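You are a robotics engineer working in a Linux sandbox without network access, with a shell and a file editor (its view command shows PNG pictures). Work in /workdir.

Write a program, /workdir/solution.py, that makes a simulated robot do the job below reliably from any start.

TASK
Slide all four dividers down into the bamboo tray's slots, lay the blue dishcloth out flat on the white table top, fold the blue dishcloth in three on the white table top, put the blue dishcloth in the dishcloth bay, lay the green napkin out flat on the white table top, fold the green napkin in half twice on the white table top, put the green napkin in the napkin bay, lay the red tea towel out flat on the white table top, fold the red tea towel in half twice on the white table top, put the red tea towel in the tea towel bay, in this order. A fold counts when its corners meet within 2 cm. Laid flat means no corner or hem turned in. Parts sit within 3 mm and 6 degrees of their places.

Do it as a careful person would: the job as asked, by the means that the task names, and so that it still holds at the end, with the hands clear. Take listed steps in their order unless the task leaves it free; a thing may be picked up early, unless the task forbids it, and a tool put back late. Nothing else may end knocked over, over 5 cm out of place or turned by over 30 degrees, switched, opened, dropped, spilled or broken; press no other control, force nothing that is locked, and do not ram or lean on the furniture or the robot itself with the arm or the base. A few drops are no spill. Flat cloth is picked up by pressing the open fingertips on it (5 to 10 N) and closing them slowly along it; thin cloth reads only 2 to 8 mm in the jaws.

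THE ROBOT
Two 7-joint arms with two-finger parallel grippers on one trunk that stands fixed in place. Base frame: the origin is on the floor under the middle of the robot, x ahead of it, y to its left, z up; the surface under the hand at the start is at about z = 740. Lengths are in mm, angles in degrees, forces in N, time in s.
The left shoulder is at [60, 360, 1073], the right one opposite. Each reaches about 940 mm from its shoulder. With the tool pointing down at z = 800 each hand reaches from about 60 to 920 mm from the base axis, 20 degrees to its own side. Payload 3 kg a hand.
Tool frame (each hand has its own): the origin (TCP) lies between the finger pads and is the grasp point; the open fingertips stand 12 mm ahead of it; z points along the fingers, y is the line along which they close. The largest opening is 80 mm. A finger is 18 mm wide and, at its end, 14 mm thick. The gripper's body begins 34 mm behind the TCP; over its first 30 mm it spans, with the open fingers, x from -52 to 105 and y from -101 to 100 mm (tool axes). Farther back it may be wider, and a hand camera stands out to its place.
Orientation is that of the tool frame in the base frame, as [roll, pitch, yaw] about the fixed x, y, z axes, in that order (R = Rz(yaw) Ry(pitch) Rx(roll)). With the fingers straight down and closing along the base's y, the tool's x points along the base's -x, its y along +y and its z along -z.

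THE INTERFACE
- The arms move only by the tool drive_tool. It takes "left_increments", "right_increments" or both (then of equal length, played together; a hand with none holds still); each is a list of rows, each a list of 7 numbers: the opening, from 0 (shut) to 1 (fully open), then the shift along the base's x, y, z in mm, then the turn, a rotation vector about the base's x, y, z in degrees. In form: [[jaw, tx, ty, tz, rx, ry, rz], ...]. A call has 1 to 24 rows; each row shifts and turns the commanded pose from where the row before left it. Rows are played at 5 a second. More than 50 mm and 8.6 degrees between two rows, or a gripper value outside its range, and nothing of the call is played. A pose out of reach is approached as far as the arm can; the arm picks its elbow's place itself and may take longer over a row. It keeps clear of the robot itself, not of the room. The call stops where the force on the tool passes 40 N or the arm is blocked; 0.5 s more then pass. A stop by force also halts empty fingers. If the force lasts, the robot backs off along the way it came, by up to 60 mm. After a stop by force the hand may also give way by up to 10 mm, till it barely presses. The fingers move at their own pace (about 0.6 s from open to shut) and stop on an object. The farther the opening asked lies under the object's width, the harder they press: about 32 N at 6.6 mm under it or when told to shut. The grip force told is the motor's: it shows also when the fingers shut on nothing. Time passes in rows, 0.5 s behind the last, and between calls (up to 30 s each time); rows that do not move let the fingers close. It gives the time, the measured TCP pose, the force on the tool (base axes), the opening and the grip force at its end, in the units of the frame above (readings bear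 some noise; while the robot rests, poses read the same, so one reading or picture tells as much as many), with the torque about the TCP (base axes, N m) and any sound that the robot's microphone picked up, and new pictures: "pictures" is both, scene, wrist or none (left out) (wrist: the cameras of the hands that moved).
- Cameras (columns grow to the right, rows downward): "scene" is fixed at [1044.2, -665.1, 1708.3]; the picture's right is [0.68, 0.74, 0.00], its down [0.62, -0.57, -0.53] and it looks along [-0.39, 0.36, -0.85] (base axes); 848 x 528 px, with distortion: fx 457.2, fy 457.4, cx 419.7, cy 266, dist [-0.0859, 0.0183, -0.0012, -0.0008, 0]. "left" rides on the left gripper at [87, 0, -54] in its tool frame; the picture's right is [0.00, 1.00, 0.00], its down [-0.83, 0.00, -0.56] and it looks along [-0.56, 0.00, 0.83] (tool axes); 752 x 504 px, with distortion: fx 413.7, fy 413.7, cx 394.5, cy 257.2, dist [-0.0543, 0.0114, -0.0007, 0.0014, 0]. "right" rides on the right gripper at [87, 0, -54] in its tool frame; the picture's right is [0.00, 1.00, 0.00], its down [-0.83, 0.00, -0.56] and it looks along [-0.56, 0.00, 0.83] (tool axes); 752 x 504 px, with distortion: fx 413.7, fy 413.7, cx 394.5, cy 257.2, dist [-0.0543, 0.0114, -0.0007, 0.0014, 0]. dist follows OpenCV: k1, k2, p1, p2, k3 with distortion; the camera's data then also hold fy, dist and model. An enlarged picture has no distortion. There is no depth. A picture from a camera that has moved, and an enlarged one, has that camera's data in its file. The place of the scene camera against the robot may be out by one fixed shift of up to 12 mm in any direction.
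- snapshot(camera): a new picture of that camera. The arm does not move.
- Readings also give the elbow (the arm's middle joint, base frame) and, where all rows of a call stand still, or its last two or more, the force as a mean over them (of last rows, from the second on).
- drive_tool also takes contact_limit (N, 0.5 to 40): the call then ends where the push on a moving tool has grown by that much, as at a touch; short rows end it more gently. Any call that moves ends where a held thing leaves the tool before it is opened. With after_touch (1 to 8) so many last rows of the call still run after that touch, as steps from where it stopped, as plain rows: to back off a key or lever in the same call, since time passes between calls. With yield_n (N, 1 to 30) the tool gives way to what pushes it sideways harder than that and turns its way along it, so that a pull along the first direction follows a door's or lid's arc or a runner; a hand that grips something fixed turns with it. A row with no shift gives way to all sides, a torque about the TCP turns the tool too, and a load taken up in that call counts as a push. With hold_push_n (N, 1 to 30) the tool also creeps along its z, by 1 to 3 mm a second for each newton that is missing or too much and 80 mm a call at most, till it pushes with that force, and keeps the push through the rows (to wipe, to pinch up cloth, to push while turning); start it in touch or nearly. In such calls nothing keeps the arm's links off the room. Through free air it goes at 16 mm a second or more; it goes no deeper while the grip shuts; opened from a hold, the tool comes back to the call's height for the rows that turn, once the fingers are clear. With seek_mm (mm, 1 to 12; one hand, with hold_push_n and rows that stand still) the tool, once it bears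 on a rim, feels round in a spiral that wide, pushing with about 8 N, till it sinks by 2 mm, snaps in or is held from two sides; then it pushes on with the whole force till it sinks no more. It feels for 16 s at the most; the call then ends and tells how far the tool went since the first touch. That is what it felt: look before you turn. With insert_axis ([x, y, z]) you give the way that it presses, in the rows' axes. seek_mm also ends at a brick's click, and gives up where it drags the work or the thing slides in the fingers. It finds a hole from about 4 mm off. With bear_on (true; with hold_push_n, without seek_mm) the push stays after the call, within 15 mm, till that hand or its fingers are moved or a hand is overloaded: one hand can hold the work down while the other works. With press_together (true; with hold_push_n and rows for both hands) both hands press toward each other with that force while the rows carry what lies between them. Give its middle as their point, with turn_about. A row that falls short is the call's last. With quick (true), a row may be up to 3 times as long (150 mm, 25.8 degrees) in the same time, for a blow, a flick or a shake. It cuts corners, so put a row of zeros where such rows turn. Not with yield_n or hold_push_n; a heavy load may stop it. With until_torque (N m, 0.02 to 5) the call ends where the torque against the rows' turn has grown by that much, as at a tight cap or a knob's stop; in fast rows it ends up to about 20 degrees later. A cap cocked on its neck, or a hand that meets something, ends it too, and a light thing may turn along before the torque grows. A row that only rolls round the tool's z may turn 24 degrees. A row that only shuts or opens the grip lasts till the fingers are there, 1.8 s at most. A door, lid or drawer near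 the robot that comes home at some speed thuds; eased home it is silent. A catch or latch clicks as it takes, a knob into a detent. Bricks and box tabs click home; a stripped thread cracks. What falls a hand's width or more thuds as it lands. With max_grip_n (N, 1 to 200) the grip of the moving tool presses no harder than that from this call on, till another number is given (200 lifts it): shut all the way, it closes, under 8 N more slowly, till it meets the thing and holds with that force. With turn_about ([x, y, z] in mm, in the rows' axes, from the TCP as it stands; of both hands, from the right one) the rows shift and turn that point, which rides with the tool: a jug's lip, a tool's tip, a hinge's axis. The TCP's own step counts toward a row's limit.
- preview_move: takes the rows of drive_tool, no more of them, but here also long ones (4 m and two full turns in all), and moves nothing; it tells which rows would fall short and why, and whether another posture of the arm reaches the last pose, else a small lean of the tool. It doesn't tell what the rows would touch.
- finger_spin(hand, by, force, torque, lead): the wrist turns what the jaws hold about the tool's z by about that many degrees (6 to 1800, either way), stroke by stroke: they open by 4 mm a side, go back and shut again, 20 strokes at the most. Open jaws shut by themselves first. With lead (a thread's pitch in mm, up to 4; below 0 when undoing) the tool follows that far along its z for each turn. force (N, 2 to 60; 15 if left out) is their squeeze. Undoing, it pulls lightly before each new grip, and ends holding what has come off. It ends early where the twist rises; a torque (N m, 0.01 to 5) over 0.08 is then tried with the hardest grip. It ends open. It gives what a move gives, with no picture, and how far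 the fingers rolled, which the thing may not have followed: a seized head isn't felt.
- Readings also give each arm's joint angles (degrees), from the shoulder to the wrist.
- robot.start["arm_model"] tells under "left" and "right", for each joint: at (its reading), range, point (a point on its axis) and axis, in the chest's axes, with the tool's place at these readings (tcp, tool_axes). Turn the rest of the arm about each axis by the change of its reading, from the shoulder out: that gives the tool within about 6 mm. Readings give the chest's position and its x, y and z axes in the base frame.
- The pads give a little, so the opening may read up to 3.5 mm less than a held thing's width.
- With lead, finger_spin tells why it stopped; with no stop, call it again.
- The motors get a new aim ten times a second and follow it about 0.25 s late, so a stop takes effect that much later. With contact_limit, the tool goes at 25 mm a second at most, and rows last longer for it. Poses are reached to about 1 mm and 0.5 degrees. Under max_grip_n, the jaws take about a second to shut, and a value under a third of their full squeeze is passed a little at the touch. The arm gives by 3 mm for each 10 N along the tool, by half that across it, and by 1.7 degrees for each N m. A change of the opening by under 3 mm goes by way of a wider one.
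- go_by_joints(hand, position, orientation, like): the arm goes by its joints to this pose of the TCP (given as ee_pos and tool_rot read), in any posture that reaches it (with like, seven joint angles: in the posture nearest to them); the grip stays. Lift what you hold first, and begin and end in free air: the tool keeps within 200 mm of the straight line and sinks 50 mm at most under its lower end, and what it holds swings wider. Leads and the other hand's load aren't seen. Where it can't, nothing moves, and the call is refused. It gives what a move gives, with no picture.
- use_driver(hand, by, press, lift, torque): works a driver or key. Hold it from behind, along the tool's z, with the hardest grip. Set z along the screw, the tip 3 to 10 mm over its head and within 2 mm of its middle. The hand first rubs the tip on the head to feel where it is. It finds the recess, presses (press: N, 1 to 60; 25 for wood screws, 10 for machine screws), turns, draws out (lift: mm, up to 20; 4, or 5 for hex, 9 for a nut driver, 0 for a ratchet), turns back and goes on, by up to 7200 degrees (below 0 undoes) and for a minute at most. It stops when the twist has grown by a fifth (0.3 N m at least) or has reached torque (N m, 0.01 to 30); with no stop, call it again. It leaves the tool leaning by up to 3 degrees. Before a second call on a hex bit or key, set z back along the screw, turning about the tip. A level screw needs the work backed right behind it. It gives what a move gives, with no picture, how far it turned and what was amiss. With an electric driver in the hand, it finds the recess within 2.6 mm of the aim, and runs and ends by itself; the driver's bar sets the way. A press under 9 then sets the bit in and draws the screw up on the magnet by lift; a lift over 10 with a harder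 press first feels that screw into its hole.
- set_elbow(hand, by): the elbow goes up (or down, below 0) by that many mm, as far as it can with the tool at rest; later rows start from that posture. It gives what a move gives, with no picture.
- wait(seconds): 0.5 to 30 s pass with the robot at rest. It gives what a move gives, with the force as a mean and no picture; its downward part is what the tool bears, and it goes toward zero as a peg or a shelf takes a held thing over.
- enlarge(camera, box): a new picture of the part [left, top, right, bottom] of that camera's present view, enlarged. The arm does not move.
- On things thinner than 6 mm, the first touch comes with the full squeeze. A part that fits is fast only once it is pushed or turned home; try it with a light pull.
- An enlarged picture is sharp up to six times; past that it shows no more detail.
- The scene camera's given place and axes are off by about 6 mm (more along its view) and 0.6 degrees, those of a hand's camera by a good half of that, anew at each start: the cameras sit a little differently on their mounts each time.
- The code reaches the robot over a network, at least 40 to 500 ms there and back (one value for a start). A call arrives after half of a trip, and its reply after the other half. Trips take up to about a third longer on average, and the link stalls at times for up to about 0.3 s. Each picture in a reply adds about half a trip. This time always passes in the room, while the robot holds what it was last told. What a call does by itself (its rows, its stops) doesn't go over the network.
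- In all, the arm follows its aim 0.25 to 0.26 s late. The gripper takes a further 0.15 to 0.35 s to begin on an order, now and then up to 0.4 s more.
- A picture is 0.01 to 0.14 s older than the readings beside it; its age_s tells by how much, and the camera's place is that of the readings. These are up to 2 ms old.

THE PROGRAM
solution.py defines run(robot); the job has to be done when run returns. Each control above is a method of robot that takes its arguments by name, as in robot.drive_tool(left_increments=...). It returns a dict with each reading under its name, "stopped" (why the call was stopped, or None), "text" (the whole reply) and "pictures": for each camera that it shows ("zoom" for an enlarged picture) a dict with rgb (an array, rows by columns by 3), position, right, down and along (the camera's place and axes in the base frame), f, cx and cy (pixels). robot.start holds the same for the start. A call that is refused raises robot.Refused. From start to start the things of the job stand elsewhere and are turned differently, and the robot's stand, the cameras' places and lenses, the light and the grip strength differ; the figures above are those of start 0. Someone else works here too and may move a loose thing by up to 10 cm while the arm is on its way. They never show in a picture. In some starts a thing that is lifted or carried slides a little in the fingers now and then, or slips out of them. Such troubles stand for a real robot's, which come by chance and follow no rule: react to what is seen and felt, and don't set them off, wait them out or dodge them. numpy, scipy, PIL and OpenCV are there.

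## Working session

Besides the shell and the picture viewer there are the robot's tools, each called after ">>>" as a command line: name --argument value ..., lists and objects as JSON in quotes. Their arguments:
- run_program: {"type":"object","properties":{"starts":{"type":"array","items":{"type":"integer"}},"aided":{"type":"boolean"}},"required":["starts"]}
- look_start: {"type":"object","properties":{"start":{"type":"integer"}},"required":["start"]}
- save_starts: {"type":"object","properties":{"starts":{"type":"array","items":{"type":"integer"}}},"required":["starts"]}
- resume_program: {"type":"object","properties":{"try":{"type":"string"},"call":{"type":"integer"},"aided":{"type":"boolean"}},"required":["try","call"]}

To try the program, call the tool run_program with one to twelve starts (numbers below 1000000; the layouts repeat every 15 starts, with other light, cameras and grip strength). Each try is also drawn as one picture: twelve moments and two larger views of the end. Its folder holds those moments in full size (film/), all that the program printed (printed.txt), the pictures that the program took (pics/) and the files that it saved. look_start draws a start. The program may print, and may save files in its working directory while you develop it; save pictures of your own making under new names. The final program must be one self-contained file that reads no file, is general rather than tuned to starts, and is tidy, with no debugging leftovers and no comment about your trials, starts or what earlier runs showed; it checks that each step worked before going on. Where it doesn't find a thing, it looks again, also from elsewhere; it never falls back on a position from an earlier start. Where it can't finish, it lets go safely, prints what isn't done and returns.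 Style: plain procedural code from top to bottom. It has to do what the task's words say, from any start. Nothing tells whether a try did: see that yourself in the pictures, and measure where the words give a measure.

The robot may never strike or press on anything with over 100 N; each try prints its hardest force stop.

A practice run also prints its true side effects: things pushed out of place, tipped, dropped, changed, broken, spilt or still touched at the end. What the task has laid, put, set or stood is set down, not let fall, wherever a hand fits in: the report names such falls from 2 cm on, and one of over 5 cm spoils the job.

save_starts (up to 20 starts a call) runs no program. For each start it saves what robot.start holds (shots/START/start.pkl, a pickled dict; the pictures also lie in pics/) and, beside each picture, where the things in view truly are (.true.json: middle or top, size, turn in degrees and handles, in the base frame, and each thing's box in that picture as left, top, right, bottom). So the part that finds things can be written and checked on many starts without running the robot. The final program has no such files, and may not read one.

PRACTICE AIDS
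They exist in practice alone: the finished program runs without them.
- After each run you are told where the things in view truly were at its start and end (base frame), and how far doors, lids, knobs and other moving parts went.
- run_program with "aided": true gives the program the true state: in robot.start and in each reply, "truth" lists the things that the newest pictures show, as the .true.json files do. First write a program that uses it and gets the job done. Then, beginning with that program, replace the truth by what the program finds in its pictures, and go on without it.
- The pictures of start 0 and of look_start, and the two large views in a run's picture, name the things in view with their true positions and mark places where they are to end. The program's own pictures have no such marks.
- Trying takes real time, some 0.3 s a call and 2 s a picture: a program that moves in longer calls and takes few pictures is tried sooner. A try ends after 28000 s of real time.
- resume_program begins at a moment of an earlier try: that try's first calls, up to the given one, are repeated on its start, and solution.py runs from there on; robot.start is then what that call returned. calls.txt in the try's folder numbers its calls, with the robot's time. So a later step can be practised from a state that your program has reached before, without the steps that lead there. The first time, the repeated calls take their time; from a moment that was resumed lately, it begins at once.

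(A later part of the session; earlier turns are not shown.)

```bash
cd /workdir && cat src/c_wood.py src/d_dividers.py | tail -n +331
```

```text
    """How far the open fingers stay from the tray and from the other dividers."""
    points = [(x, side * (gap / 2 + y), z) for x in (-9, 9) for side in (-1, 1)
              for y, z in ((0, 12), (7, 12), (14, 12), (7, 4), (14, 4), (14, -4), (19, -11), (24, -18), (12, -18), (30, -28))]
    things = [(tray_shape(), state["tray"])] + [(DIVIDER, other) for other in others]
    return min(distance_to(shape, pose, p + np.array(points) @ R.T).min() for shape, pose in things)


def free_spot(views, others):
    """The pose in which a divider could stand clear of everything, where both hands reach it."""
    box = (state["edge"] + 15, 800, state["tray"][1] + 100, state["tray"][1] + 700)
    grid = plane_grid(box, TABLE + 20, 5.0)
    free = (table_map(views, box, TABLE, 5.0, lambda logs: is_table(logs) | is_walnut(logs, 55)) > 0.4) & ~inside_tray(grid, 5)
    for other in others:
        free &= distance_to(DIVIDER, other, grid) > 3
    room = 5 * ndimage.distance_transform_edt(np.pad(ndimage.binary_closing(free, iterations=1), 1))[1:-1, 1:-1]
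    far = np.maximum(np.linalg.norm(grid[..., :2] + [0, 55] - SHOULDER["left"][:2], axis=-1) - 740, 0)
    best = (-np.inf, None)
    for yaw in range(60, 121, 3):
        line = np.zeros((61, 61), bool)
        line[tuple(np.int32(np.outer(heading(yaw)[:2], np.arange(-30, 31)) + 30.5))] = True
        score = np.minimum(ndimage.minimum_filter(room, footprint=line, mode="constant"), 55) - far / 3 - abs(yaw - 90) / 8
        if score.max() > best[0]:
            best = (score.max(), np.r_[grid.reshape(-1, 3)[score.argmax()], yaw, 0, 0])
    return best[1]


def stand_divider_down(hand, spot, R):
    """Stand the held divider on the table with the fingers over this spot, pressed level, and let go."""
    height = max(aim(hand)[0][2], CARRY_HEIGHT + 20)
    go(way(hand, at(aim(hand)[0], height), speed=120), way(hand, at(spot, height), R, speed=200))
    if opening(hand) > 8:
        go(way(hand, at(spot, TABLE + 75), speed=120))
        go(way(hand, at(spot, TABLE + FINGERTIP + 1), speed=25), contact_limit=8)
    let_go_of_wood(hand, max(opening(hand) + 12, 24))


def fetch_divider(pose):
    """Draw a divider that stands beyond upright reach nearer, with the hand leaning out to it."""
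    yaw = pose[3] % 180
    choices = [(lean, along) for lean in range(0, 23, 2) for along in sorted(range(-120, 121, 20), key=abs)]
    choices.sort(key=lambda c: c[0] + abs(c[1]) / 12)
    margins = [reach_margin("right", placed(pose, [along, 0, 13]), tool(yaw, lean, yaw - 90)) for lean, along in choices]
    lean, along = choices[int(np.argmax(np.minimum(margins, 1)))]
    grip, R = placed(pose, [along, 0, 13]), tool(yaw, lean, yaw - 90)
    note("fetch", pose[[0, 1, 3]], lean, along)
    go(way("right", grip - 80 * R[:, 2] - 15 * heading(yaw - 90), R, 44, speed=450))
    if not go(way("right", grip - 25 * R[:, 2]), way("right", grip, speed=100))["stopped"]:
        go(way("right", jaw=0))
        if holds("right", DIVIDER_THICKNESS):
            nearer = grip + [min(720 - pose[0], -60), 10, 1]
            go(way("right", grip + [-25, 0, 2], speed=80), way("right", nearer, tool(yaw), speed=120))
            go(way("right", nearer - 10 * UP, speed=25), contact_limit=4)
    let_go_of_wood(gap=36)


def pick_divider(pose):
    """Measure a standing divider from right above, and lift it by its middle. Gives its pose, or None."""
    view = look("right", pose, 390, pose[3] % 180)
    near = standing_dividers([view], (pose[0] - 150, pose[0] + 150, pose[1] - 250, pose[1] + 250))
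    near.sort(key=lambda p: distance_to(DIVIDER, p, pose[:3]))
    if not near or np.linalg.norm(near[0][:2] - pose[:2]) > 40:
        return None
    pose, points, _ = fit_outline([view], DIVIDER, near[0], (3, 2))
    note("pick", pose[[0, 1, 3]], len(points), (points[:, 1] > 5).sum(), (points[:, 1] < -5).sum(), (points[:, 0] > 149).sum(), (points[:, 0] < -149).sum())
    if min((points[:, 1] > 5).sum(), (points[:, 1] < -5).sum()) < 5 or (np.abs(points[:, 0]) > 149).sum() < 3:
        return None
    grip, R = at(pose, TABLE + GRIP_HEIGHT), tool(pose[3] % 180)
    gap = next((gap for gap in (34, 28, 23) if finger_room(grip, R, gap, near[1:]) > 5), 19)
    go(way("right", grip + 100 * UP, R, 60, speed=450), pictures="wrist")
    again, points, _ = fit_outline([view_of("right")], DIVIDER, pose, (10, 4))
    if len(points) < 12 or (np.abs(own_axes(pose, again[:3]))[:2] > [18, 6]).any():
        note("   again", again - pose, len(points))
        return None
    go(way("right", grip + 22 * UP, jaw=gap), way("right", rows=1))
    if not go(way("right", grip + 12 * UP), way("right", grip, speed=60))["stopped"]:
        go(way("right", jaw=0))
        if holds("right", DIVIDER_THICKNESS):
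            state["off middle"] = (position("right") - pose[:3]) @ heading(pose[3] % 180)
            room = min([distance_to(DIVIDER, other, spine(pose)).min() for other in near[1:]], default=100)
            inward = np.clip(state["edge"] + 75 - spine(pose)[:, 0].min(), 0, max(room - 30, 0))
            pose[0] += inward
            go(way("right", grip + [inward, 0, 1], speed=120), way("right", at(pose, CARRY_HEIGHT), speed=150))
            return pose
    let_go_of_wood(gap=gap)
    return None


def insert_divider(n):
    """Slide the held divider into slot n.

    It is rolled so that one lower edge dips between the ribs, shifted along itself till both ends are
    inside the walls, shifted across till it meets the ribs, and then stood upright and pushed down."""
    yaw = state["tray"][3]
    across, along = heading(yaw), heading(yaw + 90)
    upright = tool(yaw + 90)
    low_edge = upright.T @ (-6 * across - GRIP_HEIGHT * UP)
    middle = slot_place(n) + state["off middle"] * along

    def rolled(edge, roll, **pace):
        R = turn(across, -1.0) @ tool(yaw + 90, roll, yaw)
        return way("right", edge - R @ low_edge, R, **pace)

    edge = middle - 3 * across - 6 * along + (TRAY_RIM + 5) * UP
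    if holds("right", DIVIDER_THICKNESS):
        go(way("right", at(middle, CARRY_HEIGHT), upright, speed=220), rolled(edge + 6 * UP, 15), rolled(edge, 15))
    if not holds("right", DIVIDER_THICKNESS):
        return False
    z0 = position("right")[2]
    go(rolled(edge, 15, rows=6), rolled(edge + 12 * along, 15, rows=8), rolled(edge + 8 * along, 15, rows=3),
       rolled(edge + 8 * along - 11 * across, 15, rows=7), hold_push_n=3)
    z1 = position("right")[2]
    edge = aim("right")[0] + aim("right")[1] @ low_edge
    go(*[rolled(edge, roll) for roll in (12, 9, 6, 3, 0)], hold_push_n=3)
    z2 = position("right")[2]
    seat = TABLE + TRAY_FLOOR + GRIP_HEIGHT
    if holds("right", DIVIDER_THICKNESS):
        go(way("right", at(aim("right")[0] + 0.5 * across, seat - 6), upright, speed=25), contact_limit=8)
    note("insert", n, np.round([z1 - z0, z2 - z0, position("right")[2] - seat], 1), (position("right") - middle)[:2], opening("right"))
    if not holds("right", DIVIDER_THICKNESS) or position("right")[2] > seat + 4:
        return False
    go(way("right", at(middle, seat), speed=25))
    let_go_of_wood()
    return True


def turn_divider_over(spot):
    """Pass a divider that the right hand holds flat to the left one, which stands it on its edge."""
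    giving, taking = tool(180, 45, 90), tool(0, 45, -90)
    p = np.array([700.0, state["tray"][1] + TRAY_WIDTH + 70, 880.0])
    grip = p + [-110, 0, 0] + 6 * giving[:, 2] - 10 * taking[:, 2]
    go(way("right", at(p, 900), tool(135), speed=200), both(way("right", p, giving), way("left", grip - 130 * taking[:, 2], taking, 64)))
    if holds("right", DIVIDER_HEIGHT):
        go(way("left", grip, speed=100))
        go(way("left", jaw=0))
    note("handover", opening("left"), opening("right"), state["reply"]["left_force"])
    if holds("left", DIVIDER_THICKNESS):
        go(way("right", jaw=75), way("right", p - 80 * giving[:, 2], speed=150), way("right", p + [-60, -230, 130], tool(110), speed=400))
        go(way("left", R=tool(0)))
        stand_divider_down("left", spot[:3] + (110 - state["off middle"]) * heading(spot[3]), tool(spot[3] - 180))
    else:
        go(way("left", jaw=70), way("left", grip - 130 * taking[:, 2]), park("left"))
        stand_divider_down("right", spot[:3] - state["off middle"] * heading(spot[3]), tool(spot[3]))
    go(way("left", at(aim("left")[0], 950), jaw=80, speed=400), park("left"))


def shift_stray(top, yaw, standing):
    """Where no finger fits beside a divider, press on its top and draw it toward the side with more room."""
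    def room(p):
        return min(distance_to(shape, pose, at(p, TABLE + 40)) for shape, pose in
                   [(tray_shape()[3:] or tray_shape(), state["tray"])] + [(DIVIDER, other) for other in standing])

    shift = max((side * 28 * heading(yaw + 90) for side in (1, -1)), key=lambda s: room(top + 0.6 * s))
    go(way("right", top + 80 * UP, tool(yaw), 0, speed=450), way("right", top + (FINGERTIP + 12) * UP, speed=120))
    go(way("right", rows=8), hold_push_n=5)
    go(way("right", aim("right")[0] + shift, speed=30), hold_push_n=5)
    let_go_of_wood(gap=0)
    return True


def rescue_divider(views, standing):
    """Find a divider that lies or leans somewhere, and stand it on the table. Gives whether one was moved."""
    y = state["tray"][1]
    views = views + [look("right", (x, y + 40), 430, 90) for x in (500, 640, 800)]
    for shape in DIVIDER_SHAPES:
        strays = stray_dividers(views, shape, (250, 1100, y - 260, y + 700), standing)
        note("strays", np.round(strays, 1).tolist())
        if strays:
            break
    else:
        return False
    pose, yaw = strays[0], strays[0][3] % 180
    close = [look("right", pose[:3] + side * heading(yaw + 90), 380, yaw) for side in (120, 0)]
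    box = (pose[0] - 180, pose[0] + 180, pose[1] - 220, pose[1] + 220)
    guesses = [pose, pose + [0, 0, 0, 0, 0, 90]] + stray_dividers(close, shape, box, standing)[:1]
    strays = best_dividers(close + views, shape, guesses, (8, 4, 2), ANYHOW, 0.5, standing)
    note("closer", np.round(strays, 1).tolist())
    if not strays:
        return False
    pose, yaw = strays[0], strays[0][3] % 180
    axis = axes_of(pose)[:, 0] * -np.sign(axes_of(pose)[:, 0] @ heading(yaw))
    sine, cosine = np.abs(heading(pose[5])[1::-1])
    width, height = 12 * cosine + 41 * sine, 41 * cosine + 12 * sine
    flat, choices = width > height, []
    R = tool(yaw, np.clip(-math.degrees(math.asin(axis[2])), -10, 16) * (width > height), yaw)
    for along in range(-15, 91, 15) if flat else range(-75, 76, 15):
        p = pose[:3] + along * axis + (height / 2 - 6) * UP
        p[2] = max(p[2], TABLE + FINGERTIP + 1.5 + TRAY_FLOOR * inside_tray(p, 35))
        for play in (22, 15, 9):
            room = min(finger_room(p, R, width + play, standing), play / 2, reach_margin("right", p, R) + 15)
            choices.append((room - abs(along - 55 * flat) / 30, room, along, width + play, p))
    _, room, along, gap, grip = max(choices, key=lambda c: c[0])
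    note("rescue", flat, room, along, gap, grip)
    if room < 1:
        return shift_stray(pose[:3] + height / 2 * UP, yaw, standing)
    spot = free_spot(views, standing)
    note("spot", spot)
    go(way("right", grip + 70 * UP, R, gap, speed=450), way("right", grip + 30 * UP))
    go(way("right", grip, speed=25), contact_limit=10)
    go(way("right", jaw=0))
    state["off middle"] = along
    note("gripped", opening("right"), position("right") - grip)
    if opening("right") > 8:
        go(way("right", at(grip, max(grip[2] + 40, CARRY_HEIGHT) + 45), speed=100))
    if holds("right", DIVIDER_HEIGHT):
        turn_divider_over(spot)
    elif opening("right") > 8:
        stand_divider_down("right", spot[:3] - along * heading(spot[3]), tool(spot[3]))
    else:
        let_go_of_wood()
    return True


def put_in_dividers():
    """Fill the four slots, nearest first; the tray is drawn nearer for a slot beyond reach."""
    filled, waiting, doubt, fruitless = state["filled"], [], False, 0
    for _ in range(40):
        if len(filled) == 4 or fruitless == 3:
            break
        if not waiting:
            y = state["tray"][1] + TRAY_WIDTH / 2 + 210
            views = [look("right", (x + 50 * fruitless, y), 430, 90 - 25 * fruitless, tilts=(12, 24, 34)) for x in (540, 760)]
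            waiting = standing_dividers(views, (0, 1100, y - 320, y + 420), 1.6 if doubt else 0.8)
            note("loose", np.round(waiting, 1)[:, [0, 1, 3]].tolist() if waiting else [])
            doubt = False
            if len(waiting) + len(filled) < 4 and locate_tray() is not None and rescue_divider(views, waiting):
                waiting, fruitless = [], 0
                continue
            fruitless = 0 if waiting else fruitless + 1
            if not waiting:
                continue
        waiting.sort(key=lambda p: reach_margin("right", p[:3], DOWN) - 130 * (spine(p)[:, 0].min() < state["edge"] + 40))
        pose = waiting.pop()
        if reach_margin("right", at(pose, TABLE + GRIP_HEIGHT + 100), DOWN) < 8:
            fetch_divider(pose)
            waiting = []
            continue
        n = min((k for k in range(4) if k not in filled), key=lambda k: slot_place(k)[0])
        short = next(d for d in range(0, 600, 5) if reach_margin("right", at(slot_place(n), CARRY_HEIGHT) - [d, 0, 0], DOWN) > -3)
        if short and filled and locate_tray() is not None:
            slide_tray(state["tray"] - [short + 10, 0, 0, 0, 0, 0])
        if locate_tray() is None:
            break
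        pose = pick_divider(pose)
        if pose is not None and insert_divider(n):
            filled.append(n)
            continue
        waiting, doubt = [], pose is None
        if holds("right", DIVIDER_THICKNESS):
            stand_divider_down("right", pose, tool(pose[3] % 180))
        else:
            go(way("right", at(aim("right")[0], CARRY_HEIGHT + 60)))
    return len(filled) == 4


def put_tray_back():
    for _ in range(3):
        if not state["filled"] or locate_tray() is None or (np.abs(state["tray"] - state["home"])[ON_TABLE] < [8, 8, 3]).all():
            break
        slide_tray(state["home"])


def calibrate_left_camera():
    """Learn how the left camera sits on its mount, from the tray, whose pose is known."""
    x, y = state["tray"][:2]
    go(way("right", [330, -620, 1100], tool(60), speed=450))
    views = []
    for eye, yaw, tilt in (((x - 130, y + 380, 1060), -90, 34), ((x - 270, y + 300, 1100), -45, 34),
                           ((x - 110, y + 400, 1150), -110, 25)):
        go(way("left", *camera_pose(eye, yaw, tilt), 80, speed=450), pictures="wrist")
        views.append(view_of("left"))
    _, points, state["mount"]["left"] = fit_outline(views, tray_shape(), state["tray"], (14, 8, 4, 2), [], True)
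    note("left", len(points), state["mount"]["left"])
```

```bash
cd /workdir && for k in 96 98; do echo "== $k"; cut -c1-220 runs/031_start$k/notes.txt | head -70; done
```

```text
== 96
[5 14] calibrated [ 751.6 -455.4  740.    -0.1    0.     0. ] 405 [ 2.   3.4  1.1  0.2  0.1 -0.2] [0.27, 0.01] 460.0
[7 21] loose [[545.3, -112.3, 89.7], [671.3, -118.4, 105.9], [591.4, -90.8, 93.9], [786.7, -122.7, 93.8]]
[8 23] tray [ 751.5 -455.3   -0. ] 129
[9 25] pick [ 544.7 -111.5   89.7] 68 29 29 5 5
[18 46] insert 0 [ -9.1 -11.2  24. ] [-6.3  2.4] 11.5
[24 59] loose [[591.4, -90.3, 94.0], [544.6, -111.5, 89.4], [671.7, -117.8, 105.9], [787.1, -122.2, 93.8]]
[25 61] tray [ 751.3 -449.6   -1.1] 128
[26 63] pick [ 544.1 -112.    89.3] 68 29 29 5 5
[35 84] insert 0 [-11.7 -16.8   0.1] [-4.8  3.6] 11.8
[38 88] tray [ 749.5 -448.3   -1.1] 128
[39 90] pick [591.1 -91.2  93.9] 68 29 29 5 5
[48 111] insert 1 [-11.4 -17.9  -0.4] [-4.2  1.9] 11.7
[51 115] tray [ 747.7 -446.8   -1.2] 149
[52 118] pick [ 670.9 -117.9  105.8] 68 29 29 5 5
[61 138] insert 2 [ -8.9 -14.1   0.2] [-2.7  2.9] 11.6
[64 143] tray [ 746.1 -444.3   -1. ] 175
[70 153] tray [ 590.7 -444.4   -0.8] 135
[71 155] pick [ 787.5 -121.3   93.8] 67 31 31 5 4
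[80 175] insert 3 [-11.8 -13.4  20.1] [-3.5  3. ] 11.6
[86 188] loose [[787.9, -123.5, 94.0]]
[87 192] tray [ 591.  -440.5    0.3] 130
[88 195] pick [ 787.7 -123.6   94. ] 68 31 32 5 5
[97 211] loose []
[98 214] tray [ 590.5 -441.6    0.3] 133
[101 220] strays [[895.5, -381.9, 746.1, 89.9, -0.0, 94.3], [887.1, -382.3, 759.0, 89.9, 0.0, 19.2]]
[103 230] closer [[895.6, -381.8, 745.8, 89.9, -0.1, 94.9]]
[103 230] rescue True -41.29 0 63.87 [ 895.6 -381.8  753.5]
[104 235] short [ 71.   3.  75.  92. 110. 128.] 3
[105 237] short [  3.  36.  72.  90. 108. 126.] 2
[110 246] short [ 59. 140. 220. 300. 380. 460.] 3
[111 247] short [ 28.  57.  97. 138. 178. 218. 258. 298. 338. 378. 418. 458.] 2
[113 250] short [ 79. 168. 256.] 3
[114 251] short [ 31.  70. 114. 159. 203. 247.] 2
[115 252] loose []
[116 254] short [ 73. 147. 221. 294.] 3
[117 254] short [ 36.  72. 109. 146. 183. 220. 257. 293.] 2
[118 256] tray [ 589.7 -440.6    0.2] 47
[119 257] short [ 76. 151. 227. 302. 378.] 3
[120 258] short [ 36.  74. 112. 150. 187. 225. 263. 301. 338. 376.] 2
[122 260] short [ 83. 167. 252.] 3
[123 261] short [ 40.  81. 123. 166. 208. 250.] 2
[125 263] short [ 62. 136.] 3
[126 264] short [ 21.  52.  89. 126.] 2
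[127 265] strays [[895.4, -378.5, 743.0, 89.7, 0.7, 89.5], [880.5, -378.8, 759.4, 89.7, 0.2, -0.6]]
[128 273] short [43. 87.] 3
[129 274] short [19. 40. 63. 85.] 2
[131 276] short [63.] 3
[132 277] short [21. 52.] 2
[133 278] closer [[895.2, -379.0, 743.5, 89.7, 0.8, 89.2]]
[133 278] rescue True -41.18 15 63.17 [ 895.2 -394.   753.5]
[134 283] short [ 13. 102. 120. 138. 156.] 3
[135 284] short [  6.  51.  95. 113. 131. 149.] 2
[141 295] loose []
[142 298] tray [ 591.1 -440.9    0.2] 146
[145 303] strays [[895.2, -382.1, 746.3, 89.9, 0.0, 94.3], [888.7, -382.7, 757.5, 89.8, 0.1, 25.9]]
[147 314] closer [[895.6, -382.0, 745.1, 90.0, -0.3, 96.6]]
[147 314] rescue True -41.31 0 64.1 [ 895.6 -382.   753.5]
[148 320] short [ 75.   6.  72.  90. 107. 125.] 3
[149 322] short [  2.  38.  74.  92. 110. 128.] 2
[155 333] loose []
[156 336] tray [ 591.  -440.7    0.2] 142
[159 342] strays [[895.0, -382.1, 746.9, 89.8, 0.1, 94.1], [886.8, -382.4, 759.6, 89.8, 0.1, 19.8]]
[161 353] closer [[895.4, -382.0, 745.8, 89.9, -0.2, 96.5]]
[161 353] rescue True -41.12 0 64.09 [ 895.4 -382.   753.5]
[162 361] short [ 68.   5.  77.  95. 113. 131.] 3
[163 362] short [  2.  38.  74.  92. 109. 128.] 2
[169 374] loose []
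[170 376] tray [ 590.4 -440.6    0.3] 142
[173 382] strays [[896.2, -382.4, 745.0, 90.0, -0.4, 93.8], [888.1, -383.1, 757.2, 89.9, -0.2, 19.1]]
[175 389] closer [[895.7, -382.0, 745.5, 89.9, -0.2, 94.0]]
== 98
[5 14] calibrated [ 751.9 -555.6  740.    -0.1    0.     0. ] 408 [-1.7  1.2  5.6  0.4  0.2 -0.3] [0.31, 0.01] 462.0
[7 20] loose [[675.2, -210.4, 89.9], [627.0, -202.0, 83.4], [536.9, -195.0, 78.1], [869.3, -227.0, 70.9]]
[8 23] tray [ 751.6 -555.5   -0.1] 122
[9 26] pick [ 536.7 -195.5   78.2] 68 29 29 5 5
[18 48] insert 0 [-11.  -15.8  -0.3] [-4.4  1.6] 11.8
[21 53] tray [ 750.9 -554.6   -0. ] 128
[22 55] pick [ 626.5 -202.1   83.5] 64 29 25 5 5
[30 68] loose [[674.9, -210.5, 89.9], [625.2, -200.4, 83.4], [868.9, -226.7, 70.9]]
[31 71] tray [ 751.2 -554.7   -0.1] 129
[32 73] pick [ 625.2 -200.4   83.4] 66 29 27 5 5
[41 89] loose [[868.8, -226.6, 70.8], [674.7, -210.8, 89.8]]
[42 92] tray [ 751.7 -554.1   -0.1] 123
[45 98] strays [[653.2, -368.8, 791.9, 91.8, 1.4, 88.4], [650.3, -369.0, 783.3, 91.8, 1.5, -47.0], [643.7, -369.2, 776.4, 92.0, 2.0, -17.5], [644.2, -368.9, 806.2, 92.1, 0.6, 17.0]]
[47 109] closer [[653.3, -368.9, 791.9, 91.7, 1.2, 87.2]]
[47 109] rescue True 11.0 60 63.53 [ 655.2 -428.9  794.2]
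[47 109] spot [ 562.  -194.1  760.   102.     0.     0. ]
[50 122] gripped 40.7 [ 0.6  0.4 -1.9]
[54 134] handover 12.0 41.0 [-0.7, -1.7, 2.0]
[63 157] loose [[675.0, -210.4, 89.9], [869.0, -226.7, 70.9], [561.6, -193.6, 102.1]]
[64 160] tray [ 751.6 -554.6   -0.1] 129
[65 163] pick [ 561.4 -193.7  102.1] 68 29 29 5 5
[74 185] insert 1 [ -8.7 -11.3   0.3] [-2.8  3. ] 11.6
[77 190] tray [ 749.8 -554.    -0.2] 144
[78 192] pick [ 674.6 -210.6   89.9] 68 29 29 5 5
[87 212] insert 2 [-14.2 -17.4  21.5] [-3.1  2.2] 11.7
[93 227] loose [[672.9, -209.6, 89.9], [868.6, -226.3, 70.8], [850.7, -392.1, -0.2]]
[94 230] tray [ 750.9 -546.3    0.6] 142
[95 232] pick [ 673.  -209.2   89.9] 68 29 29 5 5
[104 253] insert 2 [-13.9 -19.   21.8] [-3.1  1.4] 12.1
[110 267] loose [[672.2, -207.0, 89.8], [868.7, -227.0, 70.8]]
[111 270] tray [ 751.5 -538.7    1.3] 142
[112 273] pick [ 672.3 -207.    89.8] 68 29 29 5 5
[121 294] insert 2 [-10.4 -17.    0.4] [-4.4  2.8] 11.9
[123 298] fetch [ 868.7 -227.    70.8] 0 -100
[131 314] loose [[719.5, -216.9, 70.7]]
[132 316] tray [ 750.7 -537.     1.3] 169
[138 328] tray [ 580.3 -534.9    1.5] 140
[139 330] pick [ 719.8 -216.5   70.8] 68 29 29 5 5
[148 351] insert 3 [-14.4 -18.8  21.6] [-3.2  3.1] 11.8
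[154 366] loose [[720.5, -217.4, 71.1], [674.0, -364.3, 2.8]]
[155 369] tray [ 581.3 -531.     2.7] 140
[159 379] loose [[721.1, -216.5, 71.1]]
[160 383] tray [ 581.2 -531.1    2.7] 148
[161 386] pick [ 720.3 -217.    71.2] 65 29 29 5 2
[170 404] loose []
[171 406] tray [ 581.4 -530.8    2.7] 133
[174 412] strays []
[174 412] strays [[454.2, -528.7, 754.7, 92.9, 0.2, 96.8]]
[176 428] closer []
[178 432] loose []
[179 436] tray [ 581.5 -530.9    2.7] 139
[182 442] strays [[351.9, -521.6, 811.3, 92.4, -0.7, 23.0]]
[183 450] short [437. 355. 274. 193. 111.  30.  52.] 3
[184 451] short [32.  9. 50.] 2
[186 454] closer []
[188 460] loose []
[189 463] tray [ 581.6 -531.2    2.7] 135
[192 468] strays []
[192 468] strays [[800.7, -414.3, 779.8, 86.5, -12.6, 106.0], [452.2, -527.0, 747.4, 92.7, -0.1, 81.1], [465.2, -98.6, 779.7, 90.2, 1.0, 19.0]]
[194 481] closer [[786.7, -416.4, 796.5, 86.5, -12.8, 179.6], [800.4, -414.0, 780.7, 86.4, -12.5, 106.9]]
[194 481] rescue False 11.0 0 34.28 [ 786.7 -416.4  811.1]
[194 481] spot [ 667.  -116.2  760.    84.     0.     0. ]
[197 492] gripped 12.0 [ 0.2 -0.8  0.6]
[204 508] loose [[667.3, -118.5, 84.0]]
[205 511] tray [ 581.1 -531.1    2.7] 142
[206 513] pick [ 667.  -118.7   84. ] 68 29 29 5 5
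[210 520] DIVIDERS capped
[211 522] short [67.] 3
[217 534] left 219 [-3.1 18.7 -6.8  0.8  0.1 -0.3]
[223 570] CLOTH red tea towel
```

```bash
cd /workdir && for k in 96 98 99 100; do echo "== $k"; sed -n '/CLOTH/,$p' runs/031_start$k/notes.txt | grep -v " short \| watch " | cut -c1-170 | head -60; done
```

```text
== 96
[245 536] CLOTH blue dishcloth
[247 540] shot 1 aside green napkin area 20055 at [792.1 200.2] [185.1 287.8  78.9 129.5] [24.8 56.8]
[251 554] pinch {'left': [70, 756.9, 6.8]}
[258 570] shot 2 take (18, 60) 0.46 area 28522 at [550.7 204.8] [224.6 212.2 152.3 117.8] [22.4 19.2]
[262 578] pinch {'left': [60, 754.9, 4.5]}
[266 592] shot 3 partner (18, 60) 0.91 area 29104 at [650.1  73.2] [213.5 235.3 213.5 235.3] [ 89.  125.6]
[270 606] pinch {'right': [60, 753.8, 2.9]}
[273 613] stretched 212 221 [4.4, 1.9] stopped in row 5 (left hand): the force on the tool changed by as much
[280 624] shot 4 draw 0.74 area 46363 at [543.7  74.6] [207.9 248.9 170.9 243.9] [3.3 4.9]
[284 633] drawn {'left': array([30.,  2.,  0.]), 'right': array([30., -2.,  0.])} None
[286 637] shot 5 take (18, 60) 0.91 area 56694 at [552.1  70.8] [250.  249.5 206.2 250.8] [3.7 4.4]
[291 652] pinch {'left': [60, 752.3, 3.2], 'right': [60, 754.8, 4.6]}
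[294 658] stretched 220 222 [3.5, 4.5] stopped in row 4 (left hand): the force on the tool changed by as much
[300 668] shot 6 draw 0.70 area 43629 at [541.7  49. ] [178.9 245.5 181.3 243. ] [4.9 5.5]
[304 677] drawn {'left': array([30.,  2.,  0.]), 'right': array([30., -2.,  0.])} None
[306 681] shot 7 take (18, 60) 0.84 area 52385 at [551.4  49.8] [208.8 248.2 211.1 249.5] [8.2 5.2]
[311 697] pinch {'left': [60, 752.2, 4.1], 'right': [60, 752.3, 3.7]}
[314 703] stretched 222 224 [4.1, 3.4] stopped in row 4 (left hand): the force on the tool changed by as much
[320 713] shot 8 draw 0.70 area 43895 at [541.2  43.6] [175.5 246.3 184.2 243.2] [4.2 5.2]
[324 722] drawn {'left': array([30.,  2.,  0.]), 'right': array([30., -2.,  0.])} None
[326 726] shot 9 take (18, 60) 0.83 area 51875 at [552.9  44. ] [206.9 248.2 210.1 248.6] [3.3 4.4]
[331 738] pinch {'left': [60, 752.3, 2.9], 'right': [60, 755.0, 4.2]}
[334 744] stretched 218 222 [1.8, 4.2] stopped in row 4 (left hand): the force on the tool changed by as much
[340 755] shot 10 draw 0.66 area 40972 at [534.1  28.8] [150.  247.6 185.6 242.4] [6.6 4.7]
[344 764] drawn {'left': array([30.,  2.,  0.]), 'right': array([30., -2.,  0.])} None
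[346 768] shot 11 take (18, 60) 0.79 area 49455 at [544.2  31.1] [175.3 248.1 222.5 250.5] [6.1 7.1]
[350 781] pinch {'left': [60, 754.6, 4.1], 'right': [60, 754.7, 4.0]}
[353 787] stretched 212 197 [3.8, 4.0] stopped in row 2 (left hand): the force on the tool changed by as much
[359 798] shot 12 draw 0.62 area 38842 at [532.3  42.1] [157.2 246.9 160.  243.2] [4.2 5.4]
[363 807] drawn {'left': array([30.,  2.,  0.]), 'right': array([30., -2.,  0.])} None
[365 810] shot 13 take (18, 60) 0.75 area 46932 at [544.1  40.9] [186.8 248.2 189.8 249.4] [3.1 2.6]
[369 823] pinch {'left': [60, 754.2, 3.8], 'right': [60, 754.6, 3.9]}
[372 830] stretched 220 218 [3.8, 4.1] stopped in row 4 (left hand): the force on the tool changed by as much
[378 840] shot 14 draw 0.71 area 44117 at [541.6  48.3] [176.1 245.4 188.8 239.7] [5.1 5.9]
[382 849] drawn {'left': array([30.,  2.,  0.]), 'right': array([30., -2.,  0.])} None
[384 853] shot 15 take (18, 60) 0.86 area 53596 at [551.3  49.7] [206.6 247.4 225.1 248.6] [5.7 6.5]
[388 865] pinch {'left': [60, 754.5, 3.9], 'right': [60, 754.7, 3.8]}
[391 870] stretched 221 223 [4.0, 3.5] stopped in row 4 (left hand): the force on the tool changed by as much
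[397 881] shot 16 draw 0.73 area 45364 at [544.4  57. ] [195.4 245.4 178.6 240.5] [5.2 6.2]
[401 890] drawn {'left': array([30.,  2.,  0.]), 'right': array([30., -2.,  0.])} None
[403 894] shot 17 take (18, 60) 0.88 area 55046 at [553.   55.1] [234.5 247.5 209.7 249.2] [4.2 6.3]
[405 901] CAPPED
== 98
[223 570] CLOTH red tea towel
[224 575] shot 1 take (18, 60) 0.21 area 19843 at [740.1 341. ] [106.9 255.2  71.2 214.2] [18.9 15.7]
[229 586] pinch {'left': [60, 752.4, 1.9]}
[233 601] shot 2 partner (18, 60) 0.26 area 42576 at [702.1  -5.3] [143.5 360.8 155.  311.8] [20.8 22.8]
[233 601] unwind right [127.1, 56.7, -104.7, 127.0, 56.2, 46.5, -182.1]
[239 616] pinch {'right': [60, 752.2, 11.7]}
[242 623] stretched 403 434 [1.9, 11.6] 
[248 635] shot 3 partner (18, 60) 1.19 area 27865 at [663.8 137.9] [316.3 174.5 316.3 174.5] [ 82.3 115.5]
[254 648] pinch {'left': [60, 752.3, 2.0]}
[256 655] stretched 531 525 [2.0, 0.0] stopped in row 20 (right hand): the held thing left the tool; the comm
[260 661] shot 4 partner (18, 60) 1.25 area 13150 at [704.3 156.4] [177.9 131.3 177.9 131.3] [51.5 69.6]
[264 669] shot 5 take (18, 60) 0.21 area 20294 at [706.8 186.6] [210.5 127.4 133.5 141.7] [19.3 38.3]
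[268 682] pinch {'left': [60, 755.0, 3.5]}
[271 696] shot 6 partner (18, 60) 0.56 area 49724 at [674.5  23.2] [164.5 359.1 147.1 329. ] [25.  32.4]
[275 711] pinch {'right': [60, 753.7, 3.1]}
[278 719] stretched 365 429 [3.2, 2.8] stopped in row 9 (left hand): the force on the tool changed by as much
[283 730] shot 7 partner (18, 60) 0.97 area 52045 at [733.3 -59.1] [185.2 445.7 203.6 205.3] [39.  17.4]
[289 742] pinch {'left': [60, 752.4, 2.8]}
[292 749] stretched 309 333 [2.2, 2.8] stopped in row 6 (left hand): the force on the tool changed by as much
[299 765] shot 8 draw 0.80 area 76693 at [558.3 -53.2] [206.3 373.1 227.3 334.2] [32.9 19.4]
[303 775] drawn {'left': array([78.4,  2. ,  0. ]), 'right': array([93., -2.,  0.])} None
[305 780] shot 9 wait 1.03 area 98766 at [609.3 -56.8] [265.8 371.7 266.4 370.8] [ 8.6 12.7]
[307 791] shot 10 take (18, 60) 1.03 area 98655 at [609.1 -57. ] [265.9 371.6 266.4 370.6] [ 9. 13.]
[312 808] pinch {'left': [60, 752.3, 1.6], 'right': [60, 753.5, 3.3]}
[314 812] stretched 335 329 [0.1, 3.2] stopped in row 7 (left hand): the held thing left the tool; the comman
[319 829] shot 11 partner (18, 60) 0.15 area 55241 at [ 675.6 -130.8] [214.  333.1 246.6 344.5] [30.3 61.8]
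[324 839] pinch {'left': [60, 752.3, 2.0]}
[327 845] stretched 379 433 [2.0, 3.3] 
[332 856] shot 12 partner (18, 60) 1.25 area 50917 at [713.4 -58.6] [207.4 404.7 199.  187. ] [15.3 13.3]
[342 876] pinch {'right': [60, 773.7, 0.0]}
[345 882] shot 13 partner (18, 60) 1.25 area 51047 at [713.5 -57.4] [208.4 405.7 200.  186.4] [14.1 14.5]
[355 902] pinch {'right': [60, 768.1, 0.0]}
[355 902] CAPPED
== 99
[220 483] CLOTH blue dishcloth
[222 488] shot 1 aside green napkin area 19849 at [790.5 199.8] [184.1 287.2  85.7 122.1] [26.1 55.6]
[224 493] press_on missed [array([  1.3, -10.4,   4.5])]
[224 493] pinch {'left': [70, 759.5, 70.0]}
[227 497] shot 2 aside green napkin area 21134 at [787.8 195.7] [156.3 270.  100.6 129.6] [27.7 34.4]
[231 512] pinch {'left': [70, 757.2, 6.9]}
[238 525] shot 3 take (18, 60) 0.45 area 28249 at [533.4 188.7] [183.8 199.9 186.8 119.3] [18.5 20.6]
[244 535] pinch {'left': [60, 752.3, 4.6]}
[248 549] shot 4 partner (18, 60) 0.90 area 28381 at [691.3  43.7] [141.6 125.  186.6 335.7] [15.2 18.2]
[253 560] pinch {'right': [60, 752.3, 5.7]}
[256 566] stretched 288 334 [4.1, 5.4] 
[262 576] shot 5 partner (34, 42) 1.02 area 29308 at [744.2  38.5] [192.6 356.7 176.7  85. ] [40.9 15.4]
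[268 585] press_on missed [array([-12.3,  10.1, 108.8])]
[268 585] pinch {'left': [42, 863.8, 42.0]}
[273 592] shot 6 partner (34, 42) 1.02 area 29242 at [744.2  39. ] [189.5 354.6 177.6  85.9] [41.  14.1]
[279 602] press_on missed [array([-14.6,   7.7, 110.6])]
[279 602] pinch {'left': [42, 865.6, 42.3]}
[284 609] shot 7 partner (34, 42) 1.02 area 29338 at [744.5  38.7] [192.1 358.  178.4  84.8] [41.1 14.7]
[290 620] press_on missed [array([-14.5,  12.5, 114.1])]
[290 620] pinch {'left': [42, 869.1, 42.0]}
[295 627] shot 8 partner (34, 42) 1.02 area 29338 at [744.3  37.8] [189.7 355.5 177.8  86.3] [41.2 15. ]
[299 634] shot 9 take (18, 60) 0.48 area 29695 at [744.1  35.5] [173.6 352.  183.4  94.4] [42.7  4.4]
[304 648] pinch {'left': [60, 752.1, 5.2]}
[307 661] shot 10 partner (18, 60) 0.89 area 15663 at [679.3 136.3] [130.4 191.7 162.9  56.8] [15.7 32. ]
[311 670] pinch {'right': [60, 766.7, 12.0]}
[314 677] stretched 138 165 [4.5, 10.4] stopped in row 7 (left hand): the force on the tool changed by as much
[319 689] shot 11 partner (18, 60) 0.89 area 16332 at [739.5  35.8] [191.7 160.4 191.7 160.4] [64.3 86.3]
[323 698] pinch {'right': [60, 767.1, 11.8]}
[326 703] stretched 128 143 [4.0, 11.4] stopped in row 5 (right hand): the force on the tool changed by as muc
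[331 713] shot 12 partner (18, 60) 0.89 area 16102 at [745.7  24.3] [ 46.6 135.8 197.1 155.6] [32.9  7.7]
[336 722] shot 13 take (18, 60) 0.42 area 26104 at [760.1   7.3] [242.3 169.5 242.3 169.5] [ 76.1 108.7]
[340 733] pinch {'right': [60, 761.0, 8.1]}
[343 744] shot 14 partner (18, 60) 0.28 area 25688 at [660.  18.] [165.1 334.4 140.3 133.8] [34.4 46.4]
[347 754] pinch {'left': [60, 754.6, 3.9]}
[350 760] stretched 259 300 [3.9, 7.8] stopped in row 9 (left hand): the force on the tool changed by as much
[355 770] shot 15 partner (34, 42) 0.94 area 27398 at [733.9  52.1] [155.3 325.  155.3 325. ] [ 77.5 111.5]
[361 782] press_on missed [array([-10.1,  -5.6,  98.8])]
[361 782] pinch {'right': [42, 853.8, 41.9]}
[366 789] shot 16 partner (34, 42) 0.94 area 27488 at [734.5  52.7] [155.2 325.9 155.2 325.9] [ 77.2 111.6]
[372 799] press_on missed [array([-11. ,  -6.5,  99.7])]
[372 799] pinch {'right': [42, 854.7, 41.7]}
[377 806] shot 17 partner (34, 42) 0.94 area 27510 at [735.   52.9] [155.7 326.3 155.7 326.3] [ 77.7 111.8]
[383 817] press_on missed [array([ -9.1,  -8.1, 103. ])]
[383 817] pinch {'right': [42, 858.0, 42.4]}
[388 824] shot 18 partner (34, 42) 0.94 area 27599 at [734.9  52.5] [155.7 325.3 155.7 325.3] [ 77.7 111.3]
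[392 832] shot 19 take (18, 60) 0.45 area 27851 at [733.   54.7] [154.2 332.7 154.2 332.7] [ 76.7 113. ]
[396 848] pinch {'left': [60, 756.7, 4.0], 'right': [60, 754.6, 7.5]}
[399 855] stretched 191 211 [3.9, 7.1] stopped in row 6 (left hand): the force on the tool changed by as much
[405 866] shot 20 draw 0.62 area 38576 at [526.8  46. ] [149.8 251.4 195.6 206. ] [16.4 16.4]
[409 878] drawn {'left': array([127.4,   2. ,   0. ]), 'right': array([150.,  -2.,   0.])} None
[411 882] shot 21 wait 0.96 area 59795 at [621.1  50.5] [245.6 237.2 248.2 247.4] [4.3 4.9]
[413 892] shot 22 take (18, 60) 0.96 area 60008 at [621.4  50.7] [246.4 237.5 248.5 247.8] [4.3 5.2]
[417 913] pinch {'left': [60, 754.8, 5.0], 'right': [60, 754.9, 4.3]}
[417 913] CAPPED
== 100
[162 372] CLOTH green napkin
[164 379] shot 1 aside green napkin area 23258 at [788.2 141.3] [135.5 303.3 218.5  68.1] [37.4 35.1]
[168 389] pinch {'left': [70, 756.1, 6.9]}
[175 405] shot 2 take (18, 60) 0.25 area 15635 at [917.9 393.1] [163.  170.7 163.  170.7] [65.2 82.7]
[181 418] pinch {'left': [60, 752.2, 2.5]}
[185 432] shot 3 partner (18, 60) 0.66 area 28775 at [708.2  80.3] [176.5 249.9 176.5 249.9] [ 77.5 105.5]
[189 446] pinch {'right': [60, 753.4, 1.9]}
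[192 452] stretched 270 337 [2.2, 2.3] 
[198 463] shot 4 partner (34, 42) 1.09 area 31864 at [801.9  34.8] [247.6 255.4 247.6 255.4] [123. 175.]
[208 482] pinch {'left': [42, 801.6, 0.0]}
[213 489] shot 5 partner (34, 42) 1.09 area 31808 at [802.2  35.3] [247.5 255.6 247.5 255.6] [122.7 175.3]
[223 507] pinch {'left': [42, 803.7, 0.0]}
[228 515] shot 6 partner (34, 42) 1.09 area 31876 at [802.   35.1] [247.8 255.8 247.8 255.8] [123.  175.5]
[234 527] press_on missed [array([-8.7,  8.1, 97.3])]
[234 527] pinch {'left': [42, 852.3, 41.5]}
[239 534] shot 7 partner (34, 42) 1.09 area 31757 at [801.8  35.9] [247.8 254.5 247.8 254.5] [123.2 175.2]
[243 541] shot 8 take (18, 60) 0.51 area 31985 at [800.3  37.8] [249.4 249.2 249.4 249.2] [120.6 171.9]
[247 555] pinch {'left': [60, 754.1, 4.2], 'right': [60, 753.3, 2.3]}
[250 563] stretched 215 204 [4.1, 2.0] stopped in row 3 (left hand): the force on the tool changed by as much
[256 574] shot 9 draw 0.70 area 43844 at [545.2  78.4] [197.2 247.9 163.8 240.1] [4.9 5.9]
[261 587] drawn {'left': array([122.9,   2. ,   0. ]), 'right': array([87.7, -2. ,  0. ])} None
[263 590] shot 10 crumpled > flat area 62660 at [611.5  88.5] [248.5 248.1 254.1 250.8] [5.2 5.4]
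[267 605] pinch {'left': [42, 753.6, 2.2], 'right': [42, 753.7, 4.2]}
[274 620] shot 11 flat > folded once area 31951 at [665.3  70.2] [253.  128.9 254.5 122.7] [3.5 2.3]
[278 635] pinch {'left': [56, 756.1, 3.7], 'right': [56, 755.7, 2.9]}
[285 649] shot 12 folded once > crumpled area 18128 at [685.4 -28.4] [131.3 164.8 134.1 125.5] [22.2 32.5]
[286 651] shot 13 take (18, 60) 0.29 area 17979 at [685.5 -28.3] [130.9 164.5 134.4 124.2] [22.6 33.2]
[291 666] pinch {'left': [60, 752.5, 3.2], 'right': [60, 753.2, 11.1]}
[294 673] stretched 149 238 [2.1, 11.0] stopped in row 13 (right hand): the force on the tool changed by as mu
[300 684] shot 14 draw 0.55 area 34645 at [480.3  48. ] [252.5 218.1 252.5 218.1] [ 94.6 133.9]
[300 684] drawn {'left': array([93.,  2.,  0.]), 'right': array([150.,  -2.,   0.])} None
[302 686] shot 15 take (18, 60) 0.56 area 35288 at [480.8  48.8] [252.  216.7 252.  216.7] [ 91.9 129.1]
[306 696] pinch {'left': [60, 753.5, 2.2]}
[309 708] shot 16 partner (18, 60) 0.88 area 24298 at [679.8  66. ] [149.4 279.9 149.4 279.9] [ 74.1 100.8]
[315 719] press_on missed [array([-18.6, -27.4, 152.2])]
[315 719] pinch {'right': [60, 907.2, 60.5]}
[320 726] shot 17 partner (18, 60) 0.88 area 24316 at [679.6  66.2] [149.5 280.2 149.5 280.2] [ 74.3 100.9]
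[324 736] pinch {'right': [60, 754.9, 3.2]}
[327 743] stretched 203 196 [1.8, 3.1] stopped in row 3 (left hand): the force on the tool changed by as much
[337 768] RESULT crumpled
[338 772] tray [ 747.3 -453.5    0.8] 153
```

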